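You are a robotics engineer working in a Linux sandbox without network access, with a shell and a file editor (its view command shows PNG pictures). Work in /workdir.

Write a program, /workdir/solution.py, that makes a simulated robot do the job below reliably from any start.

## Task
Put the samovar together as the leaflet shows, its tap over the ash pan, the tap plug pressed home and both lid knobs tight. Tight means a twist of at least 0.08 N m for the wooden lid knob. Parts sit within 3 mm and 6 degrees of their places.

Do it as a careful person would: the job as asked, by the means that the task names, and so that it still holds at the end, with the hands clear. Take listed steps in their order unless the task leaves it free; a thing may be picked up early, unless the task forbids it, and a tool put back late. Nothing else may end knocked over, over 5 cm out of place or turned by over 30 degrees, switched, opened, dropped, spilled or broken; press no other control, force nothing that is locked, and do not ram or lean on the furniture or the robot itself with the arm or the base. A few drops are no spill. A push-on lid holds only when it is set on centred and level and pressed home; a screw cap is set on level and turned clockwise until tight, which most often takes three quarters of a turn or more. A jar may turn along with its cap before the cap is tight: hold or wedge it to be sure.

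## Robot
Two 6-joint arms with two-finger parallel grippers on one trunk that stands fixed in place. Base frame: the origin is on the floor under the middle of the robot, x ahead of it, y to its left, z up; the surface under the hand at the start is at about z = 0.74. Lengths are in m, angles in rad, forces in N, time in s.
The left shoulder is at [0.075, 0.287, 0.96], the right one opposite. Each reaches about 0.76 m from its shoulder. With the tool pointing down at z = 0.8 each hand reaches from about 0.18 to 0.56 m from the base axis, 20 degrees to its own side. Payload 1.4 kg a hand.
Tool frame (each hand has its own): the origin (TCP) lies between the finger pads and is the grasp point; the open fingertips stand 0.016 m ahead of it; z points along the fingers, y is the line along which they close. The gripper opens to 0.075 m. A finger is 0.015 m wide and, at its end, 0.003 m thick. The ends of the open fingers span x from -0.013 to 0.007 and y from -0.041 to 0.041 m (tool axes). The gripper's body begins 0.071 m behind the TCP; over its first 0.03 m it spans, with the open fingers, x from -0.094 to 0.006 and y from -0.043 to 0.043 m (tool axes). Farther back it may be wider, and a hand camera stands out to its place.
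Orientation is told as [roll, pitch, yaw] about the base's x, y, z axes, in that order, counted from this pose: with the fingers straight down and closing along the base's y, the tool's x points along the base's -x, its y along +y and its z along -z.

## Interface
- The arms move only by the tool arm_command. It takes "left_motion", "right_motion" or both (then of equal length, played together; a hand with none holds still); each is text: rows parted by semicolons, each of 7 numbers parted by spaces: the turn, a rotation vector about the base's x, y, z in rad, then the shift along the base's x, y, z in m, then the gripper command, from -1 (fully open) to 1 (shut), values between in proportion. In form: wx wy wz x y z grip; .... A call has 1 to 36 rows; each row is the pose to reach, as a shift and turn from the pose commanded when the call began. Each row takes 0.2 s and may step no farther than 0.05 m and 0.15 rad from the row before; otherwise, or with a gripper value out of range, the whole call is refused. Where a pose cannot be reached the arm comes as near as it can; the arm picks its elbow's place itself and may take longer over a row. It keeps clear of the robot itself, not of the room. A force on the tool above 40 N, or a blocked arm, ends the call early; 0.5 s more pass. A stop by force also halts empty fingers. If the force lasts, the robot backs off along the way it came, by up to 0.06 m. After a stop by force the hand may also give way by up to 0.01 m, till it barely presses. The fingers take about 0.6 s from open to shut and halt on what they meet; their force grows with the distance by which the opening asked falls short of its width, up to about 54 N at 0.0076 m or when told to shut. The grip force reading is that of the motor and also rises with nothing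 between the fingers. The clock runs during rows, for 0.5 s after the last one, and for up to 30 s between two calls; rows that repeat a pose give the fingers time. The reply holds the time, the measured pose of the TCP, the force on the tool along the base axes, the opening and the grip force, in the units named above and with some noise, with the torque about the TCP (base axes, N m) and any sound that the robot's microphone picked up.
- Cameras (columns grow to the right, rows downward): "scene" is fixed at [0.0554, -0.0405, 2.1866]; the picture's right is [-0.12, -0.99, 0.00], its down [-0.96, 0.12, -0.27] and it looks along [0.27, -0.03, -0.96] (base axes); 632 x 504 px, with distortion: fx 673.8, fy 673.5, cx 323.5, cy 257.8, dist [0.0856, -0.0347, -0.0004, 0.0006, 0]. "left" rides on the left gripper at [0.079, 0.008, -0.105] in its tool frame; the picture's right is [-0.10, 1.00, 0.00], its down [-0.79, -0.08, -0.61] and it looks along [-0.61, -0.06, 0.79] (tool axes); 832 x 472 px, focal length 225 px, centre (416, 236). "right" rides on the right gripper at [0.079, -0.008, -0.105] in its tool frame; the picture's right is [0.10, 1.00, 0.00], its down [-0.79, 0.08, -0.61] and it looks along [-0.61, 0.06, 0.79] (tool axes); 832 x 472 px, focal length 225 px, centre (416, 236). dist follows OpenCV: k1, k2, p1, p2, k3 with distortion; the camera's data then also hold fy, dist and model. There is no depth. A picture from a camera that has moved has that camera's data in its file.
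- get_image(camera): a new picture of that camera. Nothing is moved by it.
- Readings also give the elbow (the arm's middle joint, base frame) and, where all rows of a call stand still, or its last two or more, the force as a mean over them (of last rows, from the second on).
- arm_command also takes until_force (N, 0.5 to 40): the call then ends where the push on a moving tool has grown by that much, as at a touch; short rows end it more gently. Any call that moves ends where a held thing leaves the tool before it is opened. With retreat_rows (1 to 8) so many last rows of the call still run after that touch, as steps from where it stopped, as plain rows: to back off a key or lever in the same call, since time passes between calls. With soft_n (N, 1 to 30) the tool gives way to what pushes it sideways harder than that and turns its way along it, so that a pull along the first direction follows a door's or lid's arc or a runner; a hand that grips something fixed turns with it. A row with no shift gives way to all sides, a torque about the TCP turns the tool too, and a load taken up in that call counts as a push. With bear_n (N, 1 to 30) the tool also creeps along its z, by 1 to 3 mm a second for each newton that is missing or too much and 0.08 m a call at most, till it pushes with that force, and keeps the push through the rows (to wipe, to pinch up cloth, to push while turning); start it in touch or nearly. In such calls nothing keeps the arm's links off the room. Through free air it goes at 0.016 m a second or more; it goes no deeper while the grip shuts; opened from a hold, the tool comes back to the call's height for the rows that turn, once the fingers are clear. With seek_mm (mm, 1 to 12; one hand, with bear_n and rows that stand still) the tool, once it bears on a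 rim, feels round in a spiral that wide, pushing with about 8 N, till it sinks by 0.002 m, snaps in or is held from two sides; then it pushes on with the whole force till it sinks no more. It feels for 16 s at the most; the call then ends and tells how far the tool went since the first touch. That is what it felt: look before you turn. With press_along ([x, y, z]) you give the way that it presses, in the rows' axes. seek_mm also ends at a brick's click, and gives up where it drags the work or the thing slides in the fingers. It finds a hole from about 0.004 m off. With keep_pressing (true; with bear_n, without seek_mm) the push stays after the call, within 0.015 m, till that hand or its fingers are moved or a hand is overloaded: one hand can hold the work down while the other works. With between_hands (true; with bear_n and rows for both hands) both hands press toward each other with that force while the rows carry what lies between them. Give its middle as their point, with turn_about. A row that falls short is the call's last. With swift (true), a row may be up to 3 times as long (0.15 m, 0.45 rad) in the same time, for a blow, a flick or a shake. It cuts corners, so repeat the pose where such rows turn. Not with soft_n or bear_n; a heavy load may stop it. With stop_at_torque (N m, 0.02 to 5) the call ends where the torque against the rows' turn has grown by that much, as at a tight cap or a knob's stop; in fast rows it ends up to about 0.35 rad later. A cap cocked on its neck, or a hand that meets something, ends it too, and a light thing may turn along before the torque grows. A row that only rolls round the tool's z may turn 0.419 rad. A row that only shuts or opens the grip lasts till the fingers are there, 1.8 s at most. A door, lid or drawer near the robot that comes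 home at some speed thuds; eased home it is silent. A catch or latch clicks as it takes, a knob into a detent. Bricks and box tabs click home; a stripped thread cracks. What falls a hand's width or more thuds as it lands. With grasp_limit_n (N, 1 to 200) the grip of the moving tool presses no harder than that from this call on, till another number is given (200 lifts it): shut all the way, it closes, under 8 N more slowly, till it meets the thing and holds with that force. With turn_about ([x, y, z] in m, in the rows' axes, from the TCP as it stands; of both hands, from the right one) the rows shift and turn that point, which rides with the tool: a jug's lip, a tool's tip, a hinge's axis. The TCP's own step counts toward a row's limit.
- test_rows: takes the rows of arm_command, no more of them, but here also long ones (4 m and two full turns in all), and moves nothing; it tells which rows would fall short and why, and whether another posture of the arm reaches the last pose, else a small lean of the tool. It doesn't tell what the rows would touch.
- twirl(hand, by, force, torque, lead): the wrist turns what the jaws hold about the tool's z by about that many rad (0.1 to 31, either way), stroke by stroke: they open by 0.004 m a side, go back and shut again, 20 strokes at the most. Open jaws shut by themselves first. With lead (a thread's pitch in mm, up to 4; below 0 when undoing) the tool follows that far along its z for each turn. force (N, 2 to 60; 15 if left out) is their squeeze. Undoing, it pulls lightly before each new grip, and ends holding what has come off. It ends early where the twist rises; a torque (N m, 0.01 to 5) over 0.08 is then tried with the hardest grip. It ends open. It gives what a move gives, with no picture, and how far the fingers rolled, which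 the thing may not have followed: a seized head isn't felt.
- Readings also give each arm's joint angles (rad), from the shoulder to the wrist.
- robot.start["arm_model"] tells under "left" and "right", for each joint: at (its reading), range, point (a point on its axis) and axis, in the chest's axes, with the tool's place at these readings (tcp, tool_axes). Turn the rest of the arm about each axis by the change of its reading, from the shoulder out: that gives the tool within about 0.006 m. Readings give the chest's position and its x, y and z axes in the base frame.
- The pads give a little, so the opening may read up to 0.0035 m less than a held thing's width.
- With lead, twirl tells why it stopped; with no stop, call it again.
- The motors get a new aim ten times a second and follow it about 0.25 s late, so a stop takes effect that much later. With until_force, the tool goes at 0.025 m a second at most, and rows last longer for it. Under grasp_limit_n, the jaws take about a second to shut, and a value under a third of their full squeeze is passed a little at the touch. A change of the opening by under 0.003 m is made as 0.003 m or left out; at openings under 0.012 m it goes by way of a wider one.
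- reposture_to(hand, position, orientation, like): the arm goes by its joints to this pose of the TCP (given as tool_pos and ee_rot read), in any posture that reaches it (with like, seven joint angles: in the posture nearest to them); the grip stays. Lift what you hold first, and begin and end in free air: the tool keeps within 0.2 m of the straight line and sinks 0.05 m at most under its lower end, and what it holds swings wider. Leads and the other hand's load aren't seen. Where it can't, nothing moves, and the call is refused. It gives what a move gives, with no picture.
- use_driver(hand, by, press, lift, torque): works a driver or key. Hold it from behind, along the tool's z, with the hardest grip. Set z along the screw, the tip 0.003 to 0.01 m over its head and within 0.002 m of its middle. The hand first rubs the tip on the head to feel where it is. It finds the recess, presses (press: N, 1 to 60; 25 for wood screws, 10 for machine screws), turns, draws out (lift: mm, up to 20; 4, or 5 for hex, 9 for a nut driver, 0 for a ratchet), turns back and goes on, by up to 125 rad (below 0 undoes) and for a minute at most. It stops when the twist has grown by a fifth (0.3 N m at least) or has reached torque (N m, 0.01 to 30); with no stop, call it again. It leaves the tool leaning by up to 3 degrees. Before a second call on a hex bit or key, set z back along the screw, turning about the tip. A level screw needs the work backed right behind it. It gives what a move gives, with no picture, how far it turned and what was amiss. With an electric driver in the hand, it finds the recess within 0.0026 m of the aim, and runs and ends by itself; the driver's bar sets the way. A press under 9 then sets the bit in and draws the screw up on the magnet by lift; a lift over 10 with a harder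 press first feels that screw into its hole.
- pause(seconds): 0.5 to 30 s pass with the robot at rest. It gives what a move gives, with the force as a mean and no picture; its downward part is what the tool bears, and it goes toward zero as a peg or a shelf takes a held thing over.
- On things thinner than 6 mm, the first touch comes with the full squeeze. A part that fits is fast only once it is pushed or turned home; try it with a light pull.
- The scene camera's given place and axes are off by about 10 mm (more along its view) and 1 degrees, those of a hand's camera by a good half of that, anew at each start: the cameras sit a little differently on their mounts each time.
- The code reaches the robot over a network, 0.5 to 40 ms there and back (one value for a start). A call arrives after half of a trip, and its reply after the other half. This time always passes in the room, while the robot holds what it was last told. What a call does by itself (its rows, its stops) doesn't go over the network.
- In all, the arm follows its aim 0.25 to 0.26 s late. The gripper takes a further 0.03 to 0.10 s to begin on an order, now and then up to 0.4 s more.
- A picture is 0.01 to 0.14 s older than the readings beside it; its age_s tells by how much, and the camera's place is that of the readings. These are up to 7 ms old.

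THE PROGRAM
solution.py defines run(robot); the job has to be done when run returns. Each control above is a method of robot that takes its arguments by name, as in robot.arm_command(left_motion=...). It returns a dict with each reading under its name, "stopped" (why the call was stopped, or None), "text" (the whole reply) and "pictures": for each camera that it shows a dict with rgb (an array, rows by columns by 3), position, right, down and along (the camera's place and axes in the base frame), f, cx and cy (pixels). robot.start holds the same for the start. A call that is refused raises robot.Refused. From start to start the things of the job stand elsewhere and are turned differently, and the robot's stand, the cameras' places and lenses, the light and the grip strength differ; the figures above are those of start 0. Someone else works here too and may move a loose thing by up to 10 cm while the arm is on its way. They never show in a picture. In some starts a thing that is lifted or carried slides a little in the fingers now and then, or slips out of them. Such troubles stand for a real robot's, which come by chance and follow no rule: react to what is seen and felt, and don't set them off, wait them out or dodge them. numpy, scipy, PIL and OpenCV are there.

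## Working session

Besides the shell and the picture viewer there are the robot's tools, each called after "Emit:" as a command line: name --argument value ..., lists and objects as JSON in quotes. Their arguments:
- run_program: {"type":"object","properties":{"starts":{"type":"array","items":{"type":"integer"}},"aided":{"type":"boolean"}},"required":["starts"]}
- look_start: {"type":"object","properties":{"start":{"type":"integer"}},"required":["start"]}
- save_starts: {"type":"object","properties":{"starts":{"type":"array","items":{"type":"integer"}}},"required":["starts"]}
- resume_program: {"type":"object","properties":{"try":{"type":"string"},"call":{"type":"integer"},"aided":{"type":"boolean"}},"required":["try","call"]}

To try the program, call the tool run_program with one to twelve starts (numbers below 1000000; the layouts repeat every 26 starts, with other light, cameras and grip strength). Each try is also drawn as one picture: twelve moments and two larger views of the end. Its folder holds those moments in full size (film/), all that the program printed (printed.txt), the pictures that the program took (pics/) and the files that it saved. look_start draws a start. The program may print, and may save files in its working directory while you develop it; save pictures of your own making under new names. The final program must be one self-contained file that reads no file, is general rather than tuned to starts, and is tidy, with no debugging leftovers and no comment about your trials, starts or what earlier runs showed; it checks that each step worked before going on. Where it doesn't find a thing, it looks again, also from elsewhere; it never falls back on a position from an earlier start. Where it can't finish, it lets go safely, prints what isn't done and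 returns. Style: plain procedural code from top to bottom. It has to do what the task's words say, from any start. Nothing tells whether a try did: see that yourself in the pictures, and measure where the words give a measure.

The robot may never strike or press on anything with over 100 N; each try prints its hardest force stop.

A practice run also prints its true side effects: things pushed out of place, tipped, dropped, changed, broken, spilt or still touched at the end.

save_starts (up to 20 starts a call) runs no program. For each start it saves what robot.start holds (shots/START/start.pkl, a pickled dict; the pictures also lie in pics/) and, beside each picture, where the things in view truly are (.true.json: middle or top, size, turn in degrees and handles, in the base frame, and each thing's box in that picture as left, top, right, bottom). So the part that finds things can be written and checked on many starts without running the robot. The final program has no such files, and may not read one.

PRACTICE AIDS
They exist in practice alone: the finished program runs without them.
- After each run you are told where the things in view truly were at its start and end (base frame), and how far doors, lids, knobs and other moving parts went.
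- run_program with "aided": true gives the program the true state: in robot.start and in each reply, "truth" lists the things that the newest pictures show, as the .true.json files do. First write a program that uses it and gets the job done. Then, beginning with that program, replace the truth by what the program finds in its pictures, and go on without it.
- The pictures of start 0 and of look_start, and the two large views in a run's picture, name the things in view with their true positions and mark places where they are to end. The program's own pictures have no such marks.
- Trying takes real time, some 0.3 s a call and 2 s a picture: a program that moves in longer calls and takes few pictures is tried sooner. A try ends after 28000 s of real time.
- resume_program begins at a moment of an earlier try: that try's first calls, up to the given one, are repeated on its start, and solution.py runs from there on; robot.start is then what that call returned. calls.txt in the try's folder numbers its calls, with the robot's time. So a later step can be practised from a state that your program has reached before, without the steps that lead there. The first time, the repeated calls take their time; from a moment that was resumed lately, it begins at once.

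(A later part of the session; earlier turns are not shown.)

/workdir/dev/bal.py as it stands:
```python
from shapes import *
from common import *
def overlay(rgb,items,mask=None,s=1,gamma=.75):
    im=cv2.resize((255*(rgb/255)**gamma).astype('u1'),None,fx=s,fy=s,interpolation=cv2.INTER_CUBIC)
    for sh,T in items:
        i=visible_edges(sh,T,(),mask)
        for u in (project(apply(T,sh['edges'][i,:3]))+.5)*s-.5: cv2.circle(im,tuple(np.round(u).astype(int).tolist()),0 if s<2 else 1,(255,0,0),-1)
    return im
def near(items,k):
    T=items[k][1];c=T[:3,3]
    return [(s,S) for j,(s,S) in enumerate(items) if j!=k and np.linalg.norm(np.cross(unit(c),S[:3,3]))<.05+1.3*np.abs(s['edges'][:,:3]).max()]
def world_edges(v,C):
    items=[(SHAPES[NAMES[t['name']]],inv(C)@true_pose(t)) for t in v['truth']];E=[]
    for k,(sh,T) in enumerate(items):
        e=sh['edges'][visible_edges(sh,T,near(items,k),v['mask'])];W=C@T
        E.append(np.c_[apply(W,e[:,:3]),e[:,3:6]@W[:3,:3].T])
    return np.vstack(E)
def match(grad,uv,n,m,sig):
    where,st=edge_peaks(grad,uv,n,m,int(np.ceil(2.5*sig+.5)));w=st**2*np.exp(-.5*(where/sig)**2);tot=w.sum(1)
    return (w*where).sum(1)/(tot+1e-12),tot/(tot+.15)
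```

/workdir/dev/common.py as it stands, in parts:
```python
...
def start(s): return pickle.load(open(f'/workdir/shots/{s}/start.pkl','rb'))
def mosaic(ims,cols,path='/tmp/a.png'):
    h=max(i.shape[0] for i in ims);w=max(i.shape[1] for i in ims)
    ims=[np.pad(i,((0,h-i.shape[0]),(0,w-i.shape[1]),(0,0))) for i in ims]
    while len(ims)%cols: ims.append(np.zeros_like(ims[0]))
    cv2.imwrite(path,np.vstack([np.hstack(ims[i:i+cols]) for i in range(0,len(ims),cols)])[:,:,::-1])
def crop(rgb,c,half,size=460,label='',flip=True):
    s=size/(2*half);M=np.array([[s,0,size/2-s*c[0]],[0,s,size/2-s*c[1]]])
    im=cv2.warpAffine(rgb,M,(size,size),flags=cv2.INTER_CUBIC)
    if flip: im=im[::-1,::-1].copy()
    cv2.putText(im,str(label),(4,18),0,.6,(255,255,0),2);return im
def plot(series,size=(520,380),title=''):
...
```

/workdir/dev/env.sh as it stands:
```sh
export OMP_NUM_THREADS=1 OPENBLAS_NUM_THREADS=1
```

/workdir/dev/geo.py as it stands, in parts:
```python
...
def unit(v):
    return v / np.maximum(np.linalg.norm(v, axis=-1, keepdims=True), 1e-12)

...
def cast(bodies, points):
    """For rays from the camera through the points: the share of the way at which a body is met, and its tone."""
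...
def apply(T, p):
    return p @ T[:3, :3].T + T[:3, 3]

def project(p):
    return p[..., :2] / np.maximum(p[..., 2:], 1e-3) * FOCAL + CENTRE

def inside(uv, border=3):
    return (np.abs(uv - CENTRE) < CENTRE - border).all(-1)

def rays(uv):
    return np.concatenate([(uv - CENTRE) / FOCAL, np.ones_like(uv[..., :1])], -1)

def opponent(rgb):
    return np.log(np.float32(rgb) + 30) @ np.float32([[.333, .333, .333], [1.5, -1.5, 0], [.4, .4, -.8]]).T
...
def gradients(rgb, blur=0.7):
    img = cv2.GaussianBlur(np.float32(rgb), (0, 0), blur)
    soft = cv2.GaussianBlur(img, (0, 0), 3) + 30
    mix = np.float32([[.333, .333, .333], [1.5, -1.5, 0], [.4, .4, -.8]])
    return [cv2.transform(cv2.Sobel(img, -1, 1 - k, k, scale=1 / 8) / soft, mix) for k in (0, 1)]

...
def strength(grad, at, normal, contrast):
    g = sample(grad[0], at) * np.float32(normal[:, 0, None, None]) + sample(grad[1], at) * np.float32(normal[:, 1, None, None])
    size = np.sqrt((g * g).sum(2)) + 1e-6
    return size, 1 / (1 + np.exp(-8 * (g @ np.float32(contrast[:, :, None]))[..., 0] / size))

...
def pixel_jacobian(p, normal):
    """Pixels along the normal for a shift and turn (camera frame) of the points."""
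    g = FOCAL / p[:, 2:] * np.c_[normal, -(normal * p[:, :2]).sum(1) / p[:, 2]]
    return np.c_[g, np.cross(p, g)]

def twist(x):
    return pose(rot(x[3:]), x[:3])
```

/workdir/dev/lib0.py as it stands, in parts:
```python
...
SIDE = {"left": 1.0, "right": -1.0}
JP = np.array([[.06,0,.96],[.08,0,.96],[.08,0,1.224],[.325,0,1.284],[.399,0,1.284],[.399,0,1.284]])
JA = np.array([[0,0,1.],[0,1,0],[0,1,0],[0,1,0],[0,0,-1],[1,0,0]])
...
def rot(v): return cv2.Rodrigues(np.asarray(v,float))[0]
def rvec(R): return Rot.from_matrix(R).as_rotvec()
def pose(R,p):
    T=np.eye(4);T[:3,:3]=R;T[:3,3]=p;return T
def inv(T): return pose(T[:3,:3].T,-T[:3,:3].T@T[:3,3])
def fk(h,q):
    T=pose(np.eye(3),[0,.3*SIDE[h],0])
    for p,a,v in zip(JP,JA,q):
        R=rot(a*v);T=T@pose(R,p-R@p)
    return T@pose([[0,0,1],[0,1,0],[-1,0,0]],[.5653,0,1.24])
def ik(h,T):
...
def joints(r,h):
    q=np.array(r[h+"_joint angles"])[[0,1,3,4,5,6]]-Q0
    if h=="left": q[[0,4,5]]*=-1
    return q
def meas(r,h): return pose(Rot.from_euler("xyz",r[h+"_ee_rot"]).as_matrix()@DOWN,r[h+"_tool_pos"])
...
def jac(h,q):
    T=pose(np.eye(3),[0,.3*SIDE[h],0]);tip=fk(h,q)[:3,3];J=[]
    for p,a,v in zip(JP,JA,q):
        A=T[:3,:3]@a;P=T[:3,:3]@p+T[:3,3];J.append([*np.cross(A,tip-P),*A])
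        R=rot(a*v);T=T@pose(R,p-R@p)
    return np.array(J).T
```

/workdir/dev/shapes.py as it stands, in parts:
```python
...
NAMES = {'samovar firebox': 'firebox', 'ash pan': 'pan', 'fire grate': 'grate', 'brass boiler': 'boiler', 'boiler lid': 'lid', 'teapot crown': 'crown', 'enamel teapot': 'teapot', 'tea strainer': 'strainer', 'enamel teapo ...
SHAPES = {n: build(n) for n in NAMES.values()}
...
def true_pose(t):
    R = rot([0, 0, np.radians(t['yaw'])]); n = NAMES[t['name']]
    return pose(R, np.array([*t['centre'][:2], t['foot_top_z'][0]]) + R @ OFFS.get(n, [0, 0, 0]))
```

View /tmp/a.png

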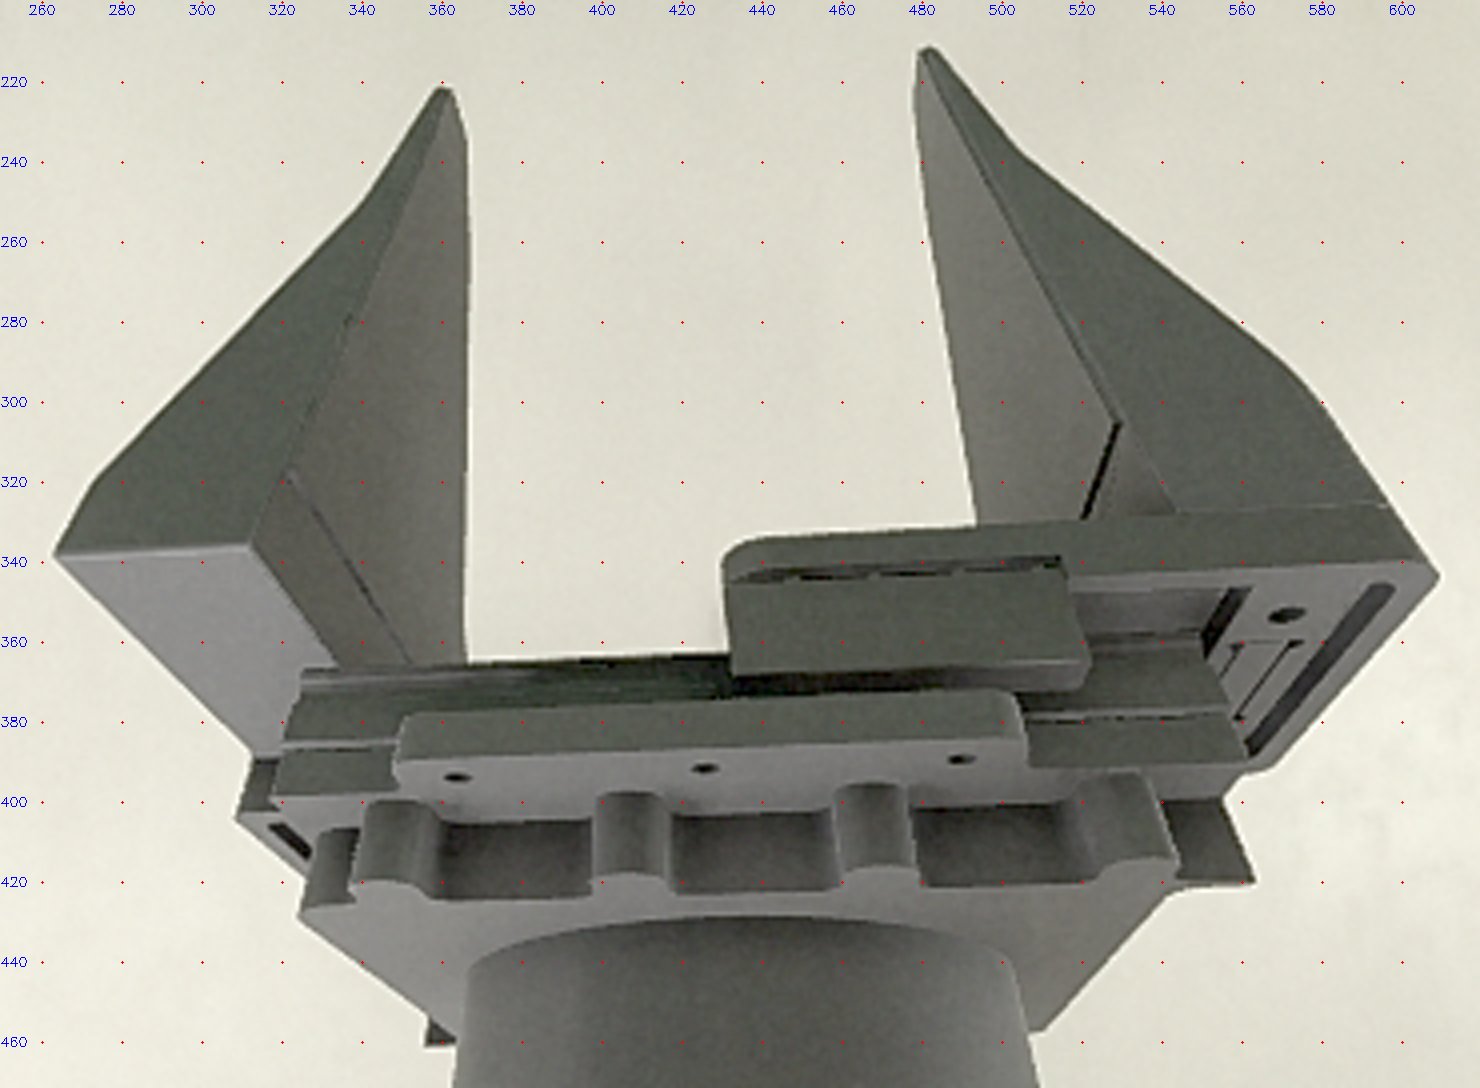

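View /tmp/b.png

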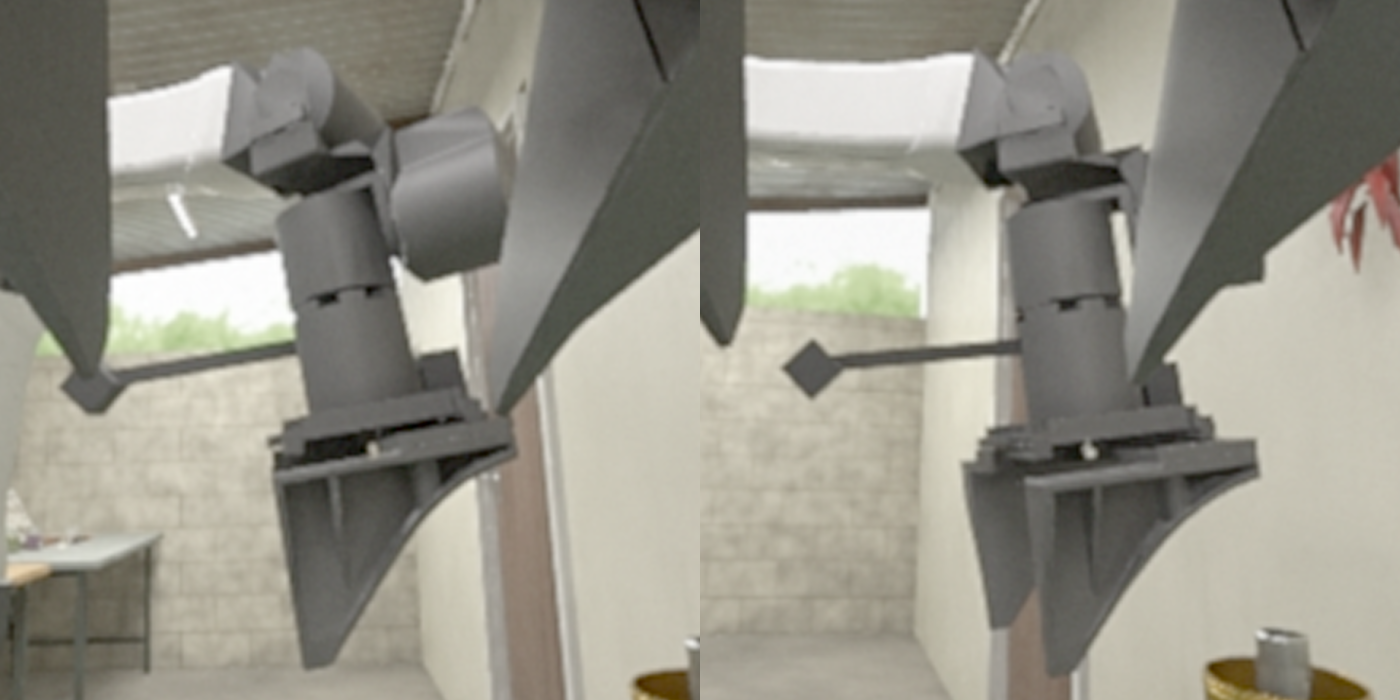

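```bash
cd /workdir/dev; . env.sh; cat > h1.py <<'E'
from bal import *
G=pickle.load(open('G.pkl','rb'))
KL=pose(rot(rvec(np.array([[-0.0974,-0.787,-0.6093],[0.9953,-0.077,-0.0597],[0,-0.6123,0.7907]]))),[.079,.0075,-.105])
MY=np.diag([1,-1,1,1.]);MX=np.diag([-1,1,1,1.])
# all is done in left-hand form: right pictures are mirrored
def lift(u,v,ax,val):
    r=KL[:3,:3]@rays(np.array([u,v],float));return KL[:3,3]+r*(val-KL[ax,3])/r[ax]
A=-.0375;X=.007
lines=[(-1,[(310,384,1,-.058),(263,338,0,X),(273,320,0,X),(340,250,0,X),(358.5,221.5,0,X),(362.5,221.5,0,X),(366,234,1,A),(366.5,290,1,A),(366,352,1,A)]),
(1,[(432,360,0,X),(430,342,0,X),(440,334,0,X),(490,331,0,X)]),
(1,[(492,325,1,-A),(485,275,1,-A),(478,224,1,-A),(479.5,211.5,0,X),(484,211,0,X),(505,237,0,X),(576,294,0,X),(597,326,0,X),(609,343,0,X),(570,388,1,.06)]),
(0,[(368,365,0,.003),(430,362.5,0,.003)]),
(0,[(555,399,0,X),(563,420,0,X),(542,422,0,X),(512,455,1,.04)]),
(0,[(354,451,1,-.04),(324,428,0,X)])]
V=[];S=[];E=[]
for s,pts in lines:
    for k,p in enumerate(pts):
        if k: E.append((len(V)-1,len(V)))
        V.append(lift(*p)-[0,s*.0375,0]);S.append(s)
V=np.array(V);S=np.array(S);E=np.array(E);print(np.c_[S,V*1e3].round(1))
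def pts(V,K,w): return apply(inv(K),V+np.outer(S,[0,w/2,0]))
uv0=project(pts(V,KL,.075))
W=[]
for a,b in E:
    n=max(2,int(np.linalg.norm(uv0[a]-uv0[b])/2.5))
    for t in (np.arange(n)+.7)/(n+.4): r=np.zeros(len(V));r[a]=1-t;r[b]=t;W.append((r,a,b))
B=np.array([w[0] for w in W]);EA=np.array([w[1] for w in W]);EB=np.array([w[2] for w in W])
def samp(V,K,w):
    P=pts(V,K,w);u=project(P);p=B@P;n=unit((u[EB]-u[EA])[:,::-1]*[1,-1]);return p,project(p),n
def coarse(rgb,w):
    g=gradients(rgb,2.);p,uv,n=samp(V,KL,w);o=np.mgrid[-9:10,-9:10,-9:10].reshape(3,-1).T*.002
    at=project(p[:,None]+o);s,a=strength(g,at,n,np.tile([1.,0,0],(len(n),1)));sc=(a*s/(s+.05)).mean(0)
    return KL@pose(np.eye(3),-o[sc.argmax()])
cams={}
for g in G: cams.setdefault((g['s'],g['h']),[]).append((g['rgb'][:,::int(SIDE[g['h']])].copy(),g['w']))
def fit(keys,sigs,free):
    global V
    for sig in sigs:
        N=V.size;H=np.zeros((N,N));b=np.zeros(N);back=[]
        for key in keys:
            A=np.zeros((N+6,N+6));a=np.zeros(N+6);sc=[]
            for gr,w in GR[key]:
                p,uv,n=samp(V,K[key],w);d,ww=match(gr,uv-[150,150],n,np.tile([1.,0,0],(len(n),1)),sig)
                if w<.07: ww=ww*np.isin(EA,[1,2,3,4,5,6,14,15,16,17,18,19] if w>.005 else [1,2,3,17,18,19])
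                else: sc.append(ww.mean())
                J=pixel_jacobian(p,n);F=np.c_[(B[:,:,None]*(J[:,:3]@K[key][:3,:3].T)[:,None]).reshape(len(p),-1),J]
                A+=F.T@(F*ww[:,None]);a+=F.T@(ww*d)
            D=inv(KL)@K[key];r=np.r_[D[:3,3],rvec(D[:3,:3])];pr=1/np.array([.007]*3+[.008]*3)**2;A[N:,N:]+=np.diag(pr);a[N:]+=pr*r;SC[key]=np.mean(sc)
            Gi=np.linalg.inv(A[N:,N:]);back.append((Gi@a[N:],Gi@A[N:,:N]))
            if SC[key]>.45: H+=A[:N,:N]-A[:N,N:]@back[-1][1];b+=a[:N]-A[:N,N:]@back[-1][0]
        H+=np.eye(N)*3e5
        def con(c,val,w=1e10):
            r=np.zeros(N)
            for (i,ax),f in c.items(): r[3*i+ax]=f
            H[:]+=w*np.outer(r,r);b[:]+=w*r*(val-r@V.ravel())
        for i in (5,6,7,8,13,14,15,16): con({(i,1):1},0)
        x=np.linalg.solve(H,b)*free;V=V+x.reshape(-1,3)
        for key,(u,Bk) in zip(keys,back): K[key]=K[key]@inv(twist(u-Bk@x))
GR={};K={};SC={}
def add(key): 
    GR[key]=[([x[150:,150:700].copy() for x in gradients(r)],w) for r,w in cams[key]];K[key]=coarse(*cams[key][0])
k0=(2,'left');add(k0);K[k0]=KL;fit([k0],[6,6,5,4,4,3,3,2,2,2,1.5,1,1,1],1);print(np.c_[S,V*1e3].round(1))
for key in cams:
    if key!=k0: add(key)
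fit(list(cams),[3,3,2],0);fit(list(cams),[3,3,2,2,2,1.5,1.5,1,1,1,1,1,1,1],1)
for s in range(40):
    st=start(s)
    for h in SIDE:
        if (s,h) not in cams: cams[s,h]=[(st['pictures'][h]['rgb'][:,::int(SIDE[h])].copy(),st[h+'_gripper_width'])];add((s,h))
fit(list(cams),[3,2,2,1.5],0);fit(list(cams),[1.5,1.5]+[1]*12,1)
print(np.c_[np.arange(len(V)),S,V*1e3].round(1))
D=np.array([np.r_[(K[k][:3,3]-KL[:3,3])*1e3,rvec(K[k][:3,:3]@KL[:3,:3].T)*1e3,SC[k]] for k in cams]);print(D[:8].round(1),D.mean(0),D.std(0),D.min(0),D.max(0))
pickle.dump((V,S,E,K,KL),open('hand.pkl','wb'))
ims=[]
for k in sorted(cams,key=SC.get)[:6]+list(cams)[:3]:
    im=cams[k][0][0].copy()
    for u in samp(V,K[k],cams[k][0][1])[1]: cv2.circle(im,tuple(np.round(u).astype(int).tolist()),0,(255,0,0),-1)
    ims.append(im[170:,200:680])
mosaic(ims,3)
E
python h1.py | tail -48
```

```text
 [  1.  -32.1  23.1 -71.5]
 [  0.    2.5 -15.5 -74.2]
 [  0.    2.6   4.7 -74.2]
 [  0.    6.8  36.  -85.1]
 [  0.    6.3  35.8 -91.2]
 [  0.    6.3  30.5 -91.4]
 [  0.  -78.8  40.7 -84.6]
 [  0.  -77.6 -41.8 -84.6]
 [  0.    7.  -25.  -93.1]]
[[  0.   -1.  -44.  -23.5 -63.3]
 [  1.   -1.    7.  -24.  -63.1]
 [  2.   -1.    7.2 -23.8 -55.4]
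 [  3.   -1.    7.3  -6.5 -14.3]
 [  4.   -1.    6.9  -1.9  12.8]
 [  5.   -1.    5.4  -0.   14.2]
 [  6.   -1.   -4.8  -0.   14.3]
 [  7.   -1.  -17.6  -0.    0.3]
 [  8.   -1.  -49.3  -0.  -46.7]
 [  9.    1.    1.6 -35.2 -74.3]
 [ 10.    1.    3.9 -35.3 -64.8]
 [ 11.    1.    7.7 -32.4 -65.2]
 [ 12.    1.    7.8 -12.5 -65.2]
 [ 13.    1.  -39.5   0.  -37.3]
 [ 14.    1.  -17.6   0.    0.3]
 [ 15.    1.   -4.7   0.   14.5]
 [ 16.    1.    5.7   0.   13.9]
 [ 17.    1.    6.7   2.1  13.1]
 [ 18.    1.    7.1   6.8 -14.2]
 [ 19.    1.    7.1  21.3 -48.7]
 [ 20.    1.    6.1  23.1 -52.6]
 [ 21.    1.    4.6  24.3 -70.1]
 [ 22.    1.  -32.   24.5 -69.9]
 [ 23.    0.   -0.  -16.2 -71.4]
 [ 24.    0.    0.1   4.8 -71.5]
 [ 25.    0.   -6.6  41.9 -74.3]
 [ 26.    0.   -8.9  42.5 -86.6]
 [ 27.    0.   -9.8  36.6 -86.6]
 [ 28.    0.  -79.6  36.1 -86.7]
 [ 29.    0.  -78.1 -36.9 -86.4]
 [ 30.    0.    8.8 -36.1 -86.7]]
[[ 5.8 -2.9 -1.4 -1.3 -5.8 -1.9  0.8]
 [-0.2  1.   6.4 -3.6 -9.9  1.6  0.8]
 [ 0.5  1.1  0.4  3.2  6.8  4.8  0.8]
 [-2.6  0.   4.6 -4.1 -4.6 11.5  0.8]
 [ 6.6  1.9 -1.9 -1.5 -2.5 -4.8  0.8]
 [-5.   8.   2.1 -6.3  7.1 -1.3  0.8]
 [ 2.2  0.5  2.2  0.8 -0.6 -8.1  0.8]
 [ 5.9 -1.9 -6.   1.7 -4.8  8.6  0.8]] [ 0.0193  0.2409 -0.3482  0.0869 -0.0384 -0.1601  0.7022] [5.216  3.7897 6.2748 5.6616 5.4682 5.8924 0.0437] [-11.4572  -8.4461 -11.7786 -10.4977 -13.3323 -13.4363   0.5904] [10.7838  8.0319 14.9598 12.3207 10.3762 14.5505  0.8098]
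```

View /tmp/a.png

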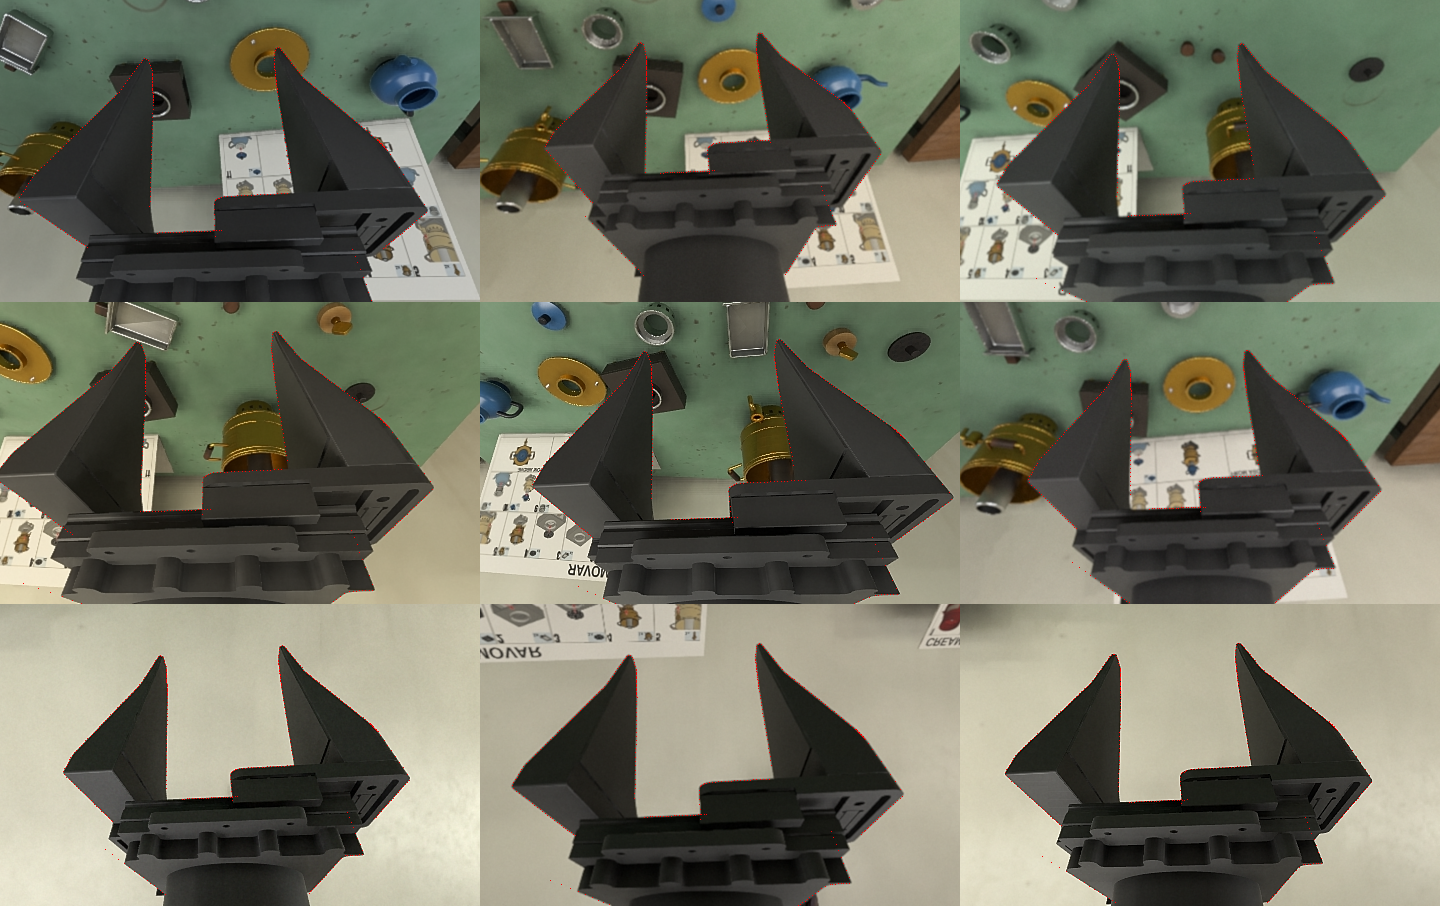

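```bash
cd /workdir/dev; . env.sh; df -h /workdir | tail -1; ls ../runs/008_start2/pics | head -8; du -sh ../runs/*8_start2; cat > t1.py <<'E'
from bal import *
A=[]
for s in range(40):
    st=start(s)
    A.append([*st['chest position'],*[np.linalg.norm((fk(h,joints(st,h))-meas(st,h))[:3,3]) for h in SIDE],*st['left_tool_pos'],*st['right_tool_pos']])
A=np.array(A);print(A.min(0),A.max(0));print([k for k in st],[k for k in st['pictures']['left']])
L=pickle.load(open('../runs/008_start2/log.pkl','rb'));P=[l for l in L if l[0]=='pic']
import glob;F=sorted(glob.glob('../runs/008_start2/pics/*.png'));print(len(F),len(P),[np.abs(cv2.imread(f)[:,:,::-1].astype(int)-P[0][3]['pictures']['left']['rgb']).max() for f in F[:5] if 'left' in f])
V=pickle.load(open('V.pkl','rb'));ims=[]
for v in V:
    for t in v['truth']:
        if t['name']=='samovar firebox' and v['score']>.4:
            T=inv(v['C'])@true_pose(t);e=unit(inv(T)[:3,3]-[0,-.06,.03]);p=apply(T,np.array([0,-.03,.03]));uv=project(p)
            if e[1]<-.25 and inside(uv,30) and not v['mask'][int(uv[1]),int(uv[0])]: ims.append(crop((255*(v['rgb']/255)**.6).astype('u1'),uv,FOCAL*.11/p[2],260,v['run'][4:]))
print(len(ims));mosaic(ims[::max(1,len(ims)//18)][:18],6)
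E
python t1.py; cat ../runs/008_start2/calls.txt | head -5 | cut -c1-200
```

```text
/dev/vda        252G  3.4G   78G   5% /
000_left.json
000_left.png
000_right.json
000_right.png
000_scene.json
000_scene.png
005_left.json
005_left.png
56M	../runs/008_start2
[-0.0002 -0.0002  0.9599  0.0001  0.0001  0.2191  0.083   0.9736  0.2524 -0.474   0.9706] [ 0.0002  0.0003  0.9602  0.0006  0.0007  0.3569  0.5043  1.03    0.3261 -0.0399  1.0281]
['stopped', 'text', 'time', 'left_tool_pos', 'left_ee_rot', 'left_force', 'left_wrist_torque', 'left_gripper_width', 'left_grasp_force', 'left_joint angles', 'left_elbow', 'right_tool_pos', 'right_ee_rot', 'right_force', 'right_wrist_torque', 'right_gripper_width', 'right_grasp_force', 'right_joint angles', 'right_elbow', 'chest position', 'chest axes', 'pictures', 'arm_model'] ['position', 'right', 'down', 'along', 'f', 'cx', 'cy', 'age_s', 'rgb']
34 31 [np.int64(240), np.int64(0), np.int64(232)]
61
1 1.0 s arm_command
2 3.9 s arm_command
3 5.1 s arm_command
4 5.1 s get_image
5 6.7 s arm_command
```

View /tmp/a.png

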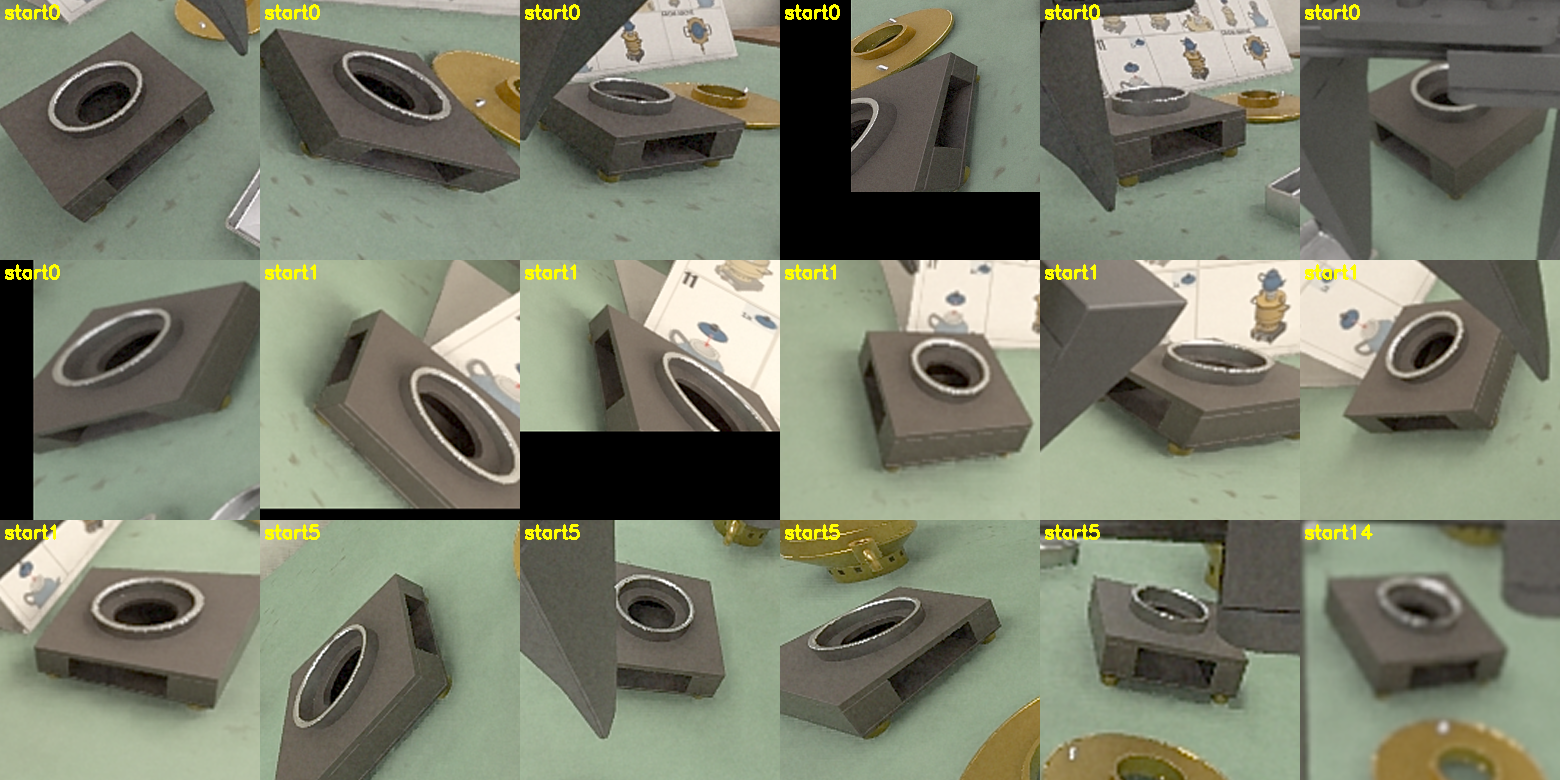

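```bash
cd /workdir/dev; . env.sh; cat > t1.py <<'E'
from bal import *
V=pickle.load(open('V.pkl','rb'));D={};TB={}
uv=np.mgrid[2:832:4,2:472:4].reshape(2,-1).T
for v in V[::2]:
    if v['score']<.4: continue
    u=uv[v['mask'][uv[:,1],uv[:,0]]==0];r=rays(u*1.);C=v['C'];d=r@C[:3,:3].T;p=C[:3,3]+d*((.74-C[2,3])/d[:,2:])
    tb=(d[:,2]<0)&(p[:,0]>.27)&(p[:,0]<.62)&(abs(p[:,1])<.5);px=v['rgb'][u[:,1],u[:,0]]
    if tb.sum()<200: continue
    t0=np.median(px[tb],0);TB.setdefault((v['run'],v['h']),[]).append(t0);o=opponent(px*np.array([115,145,120])/t0)
    R=[cast([(SHAPES[NAMES[t['name']]],inv(C)@true_pose(t))],r) for t in v['truth']];sh=np.array([x[0] for x in R])
    D.setdefault(('table',0),[]).append(o[tb&np.isinf(sh.min(0))])
    for k,t in enumerate(v['truth']):
        m=(sh.argmin(0)==k)&np.isfinite(sh[k])
        for tone in set(R[k][1][m]): D.setdefault((NAMES[t['name']],tone),[]).append(o[m&(R[k][1]==tone)])
for k in TB: print(k,np.mean(TB[k],0).round(),np.std(TB[k],0).round())
for k in sorted(D):
    a=np.vstack(D[k]);q=np.percentile(a,[10,50,90],axis=0).T.round(2);print('%-9s%-7s%6d'%(k[0],list(PALETTE)[k[1]],len(a)),*q,TINT[k[1]].round(2))
E
python t1.py
```

```text
('003_start0', 'left') [ 87. 100.  83.] [8. 9. 8.]
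('003_start0', 'right') [100. 115.  94.] [ 7. 10.  8.]
('005_start1', 'left') [123. 138. 104.] [12. 13. 10.]
('005_start1', 'right') [173. 197. 153.] [10. 12.  9.]
('005_start5', 'left') [102. 118.  87.] [7. 7. 5.]
('005_start5', 'right') [113. 133. 101.] [10. 12.  9.]
('005_start14', 'left') [103. 124.  97.] [7. 8. 6.]
('005_start14', 'right') [112. 130. 102.] [ 9. 11.  9.]
block    black      12 [3.88 4.13 4.67] [0.27 0.46 0.59] [0.27 0.59 0.69] [4.22 0.04 0.01]
block    wood     4236 [4.58 4.91 5.11] [0.11 0.23 0.3 ] [0.24 0.33 0.38] [5.07 0.33 0.27]
boiler   steel     464 [4.75 5.15 5.43] [-0.09 -0.05 -0.01] [-0.02  0.05  0.08] [5.36 0.   0.01]
boiler   grey     6169 [4.05 4.48 5.02] [-0.06  0.04  0.23] [0.04 0.1  0.32] [4.96 0.02 0.02]
boiler   black     766 [3.76 4.09 4.61] [-0.09 -0.03  0.02] [-0.01  0.02  0.09] [4.22 0.04 0.01]
boiler   brass   30832 [4.31 4.47 4.84] [0.01 0.12 0.25] [0.35 0.6  0.71] [4.76 0.38 0.71]
boiler   bronze  11508 [3.79 4.03 4.41] [-0.01  0.38  0.51] [0.34 0.55 0.67] [4.35 0.37 0.65]
boiler   brown    1356 [4.01 4.34 4.66] [0.01 0.16 0.3 ] [0.12 0.19 0.42] [4.53 0.4  0.18]
cap      iron      409 [4.28 4.45 4.82] [-0.25 -0.09 -0.04] [-0.16 -0.05 -0.01] [4.65 0.1  0.04]
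cap      black     385 [3.85 4.06 4.44] [-0.45 -0.23 -0.11] [-0.31 -0.16 -0.05] [4.22 0.04 0.01]
cap      blue     5819 [4.74 4.89 5.21] [-0.6  -0.51 -0.27] [-0.39 -0.34 -0.18] [ 4.94 -0.56 -0.36]
cap      navy       18 [3.71 4.35 4.92] [-0.48 -0.34 -0.25] [-0.2  -0.04 -0.  ] [ 4.33 -0.52 -0.35]
crown    mirror   5187 [4.21 4.57 4.83] [-0.3  -0.26 -0.17] [0.03 0.06 0.08] [ 4.88 -0.22  0.04]
crown    steel    4257 [4.78 5.14 5.59] [-0.13 -0.07 -0.04] [-0.03 -0.    0.04] [5.36 0.   0.01]
crown    grey     1486 [4.48 4.77 5.36] [-0.1  -0.06 -0.03] [-0.02  0.    0.07] [4.96 0.02 0.02]
firebox  steel    2090 [4.77 5.17 5.48] [-0.14 -0.07 -0.02] [-0.03  0.02  0.06] [5.36 0.   0.01]
firebox  iron    43306 [4.14 4.43 4.62] [-0.1   0.01  0.06] [0.04 0.07 0.1 ] [4.65 0.1  0.04]
firebox  black    4650 [3.48 3.83 4.15] [-0.04  0.03  0.1 ] [0.   0.05 0.1 ] [4.22 0.04 0.01]
grate    iron     4209 [4.22 4.32 4.42] [-0.04  0.01  0.07] [0.   0.03 0.06] [4.65 0.1  0.04]
grate    black     862 [3.82 4.08 4.75] [-0.23 -0.03  0.06] [0.01 0.05 0.1 ] [4.22 0.04 0.01]
knob     brown    2640 [4.05 4.55 4.8 ] [-0.03  0.22  0.33] [0.11 0.19 0.25] [4.53 0.4  0.18]
lid      steel     221 [4.88 5.3  5.75] [-0.14 -0.05  0.07] [-0.06  0.03  0.16] [5.36 0.   0.01]
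lid      brass   31788 [4.58 4.77 4.95] [0.13 0.25 0.31] [0.5  0.62 0.69] [4.76 0.38 0.71]
lid      bronze   1572 [4.18 4.36 4.52] [-0.1   0.03  0.19] [0.34 0.58 0.74] [4.35 0.37 0.65]
pan      steel   12218 [4.81 5.09 5.58] [-0.11 -0.06 -0.02] [-0.03  0.01  0.05] [5.36 0.   0.01]
pan      grey     7432 [4.51 4.72 5.09] [-0.28 -0.11 -0.04] [-0.02  0.03  0.06] [4.96 0.02 0.02]
pan      brown    1053 [4.05 4.5  4.77] [-0.02  0.14  0.25] [0.06 0.13 0.2 ] [4.53 0.4  0.18]
plug     brass    1863 [4.29 4.49 4.92] [0.06 0.21 0.46] [0.38 0.66 0.8 ] [4.76 0.38 0.71]
strainer mirror   1713 [4.42 4.65 4.87] [-0.31 -0.26 -0.2 ] [0.03 0.05 0.07] [ 4.88 -0.22  0.04]
strainer steel    3102 [5.02 5.21 5.65] [-0.13 -0.08 -0.03] [-0.05  0.    0.05] [5.36 0.   0.01]
strainer grey     3189 [4.38 4.93 5.51] [-0.1  -0.06 -0.03] [-0.02  0.    0.05] [4.96 0.02 0.02]
table    table  605020 [4.9  5.06 5.17] [-0.34 -0.3  -0.26] [0.03 0.05 0.06] [ 5.05 -0.28  0.05]
teapot   black    3162 [3.69 4.11 4.62] [-0.53 -0.3  -0.09] [-0.37 -0.24  0.01] [4.22 0.04 0.01]
teapot   blue    15904 [4.47 4.74 5.04] [-0.62 -0.53 -0.34] [-0.38 -0.33 -0.18] [ 4.94 -0.56 -0.36]
teapot   navy     1908 [3.92 4.35 4.57] [-0.65 -0.57 -0.35] [-0.42 -0.38 -0.14] [ 4.33 -0.52 -0.35]
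```

```bash
cd /workdir/dev; . env.sh; cat > t2.py <<'E'
from bal import *
def chain(h,q):
    T=pose(np.eye(3),[0,.3*SIDE[h],0]);o=[]
    for p,a,v in zip(JP,JA,q):
        R=rot(a*v);T=T@pose(R,p-R@p);o.append(T)
    return o
MASS=[(1,1.3,[.08,0,1.09]),(2,.9,[.2,0,1.28]),(3,.45,[.39,0,1.33]),(5,1.1,[.47,0,1.284])]
def grav(h,q):
    L=chain(h,q);g=np.zeros(6)
    for k,m,c in MASS:
        c=apply(L[k],np.array(c))
        for j in range(k+1): g[j]+=m*9.81*np.cross(L[j][:3,:3]@JA[j],c-apply(L[j],JP[j]))[2]
    return g
D=[]
for f in sorted(glob.glob('../runs/00[358]*/log.pkl')):
    L=pickle.load(open(f,'rb'));last={}
    for l in L:
        if l[0]!='move': continue
        h=l[1];q=joints(l[3],h);c=ik(h,l[2])
        if h in last and c is not None and meas(l[3],h)[2,3]>.8: D.append((f+h,q-last[h],c-q,grav(h,q),jac(h,q).T@np.r_[l[3][h+'_force'],l[3][h+'_wrist_torque']]))
        last[h]=q
keys=sorted({d[0] for d in D});ims=[]
for j in range(6):
    ims.append(plot([([d[3][j] if j else d[3][1] for d in D if d[0]==k and abs(d[1][j])>.06],[np.clip(d[2][j]*1e3,-60,60) for d in D if d[0]==k and abs(d[1][j])>.06],0) for k in keys],title='J%d'%(j+1)))
    C=[]
    for k in keys:
        d=[x for x in D if x[0]==k and abs(x[1][j])>.06];s=np.sign([x[1][j] for x in d]);g=np.array([x[3][j] for x in d]);e=np.array([x[2][j] for x in d])*1e3
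        A=np.c_[g,s,s*abs(g)];c=np.linalg.solve(A.T@A+.01*np.eye(3),A.T@e);C.append([*c,np.std(e-A@c)])
    e=np.array([d[2][j] for d in D]);t=np.array([d[4][j] for d in D])
    print(j,np.median(C,0),np.std(C,0),'kp',e@t/(e@e))
mosaic(ims,3)
E
python t2.py
```

```text
0 [0.     5.0705 0.     3.8364] [0.     1.3262 0.     0.8141] kp -46.38321332847027
1 [0.5458 6.1318 2.2928 3.9831] [0.1568 6.0293 0.9679 1.3955] kp 28.856750430967537
2 [0.4056 7.3984 1.5772 6.2796] [ 0.7962 43.4084  7.303   2.6317] kp -123.13793567472511
3 [ 0.6513 18.8678  4.8012  4.271 ] [ 5.8593  6.2039 10.3466  1.3062] kp -2.397732989943703
4 [ 5.4597 19.599   0.2861  2.854 ] [ 6.2987  2.303  10.4789  0.8157] kp -4.423996875501173
5 [ 0.     19.9793  0.      4.0488] [0.     1.3956 0.     0.7415] kp -5.016544081740126
```

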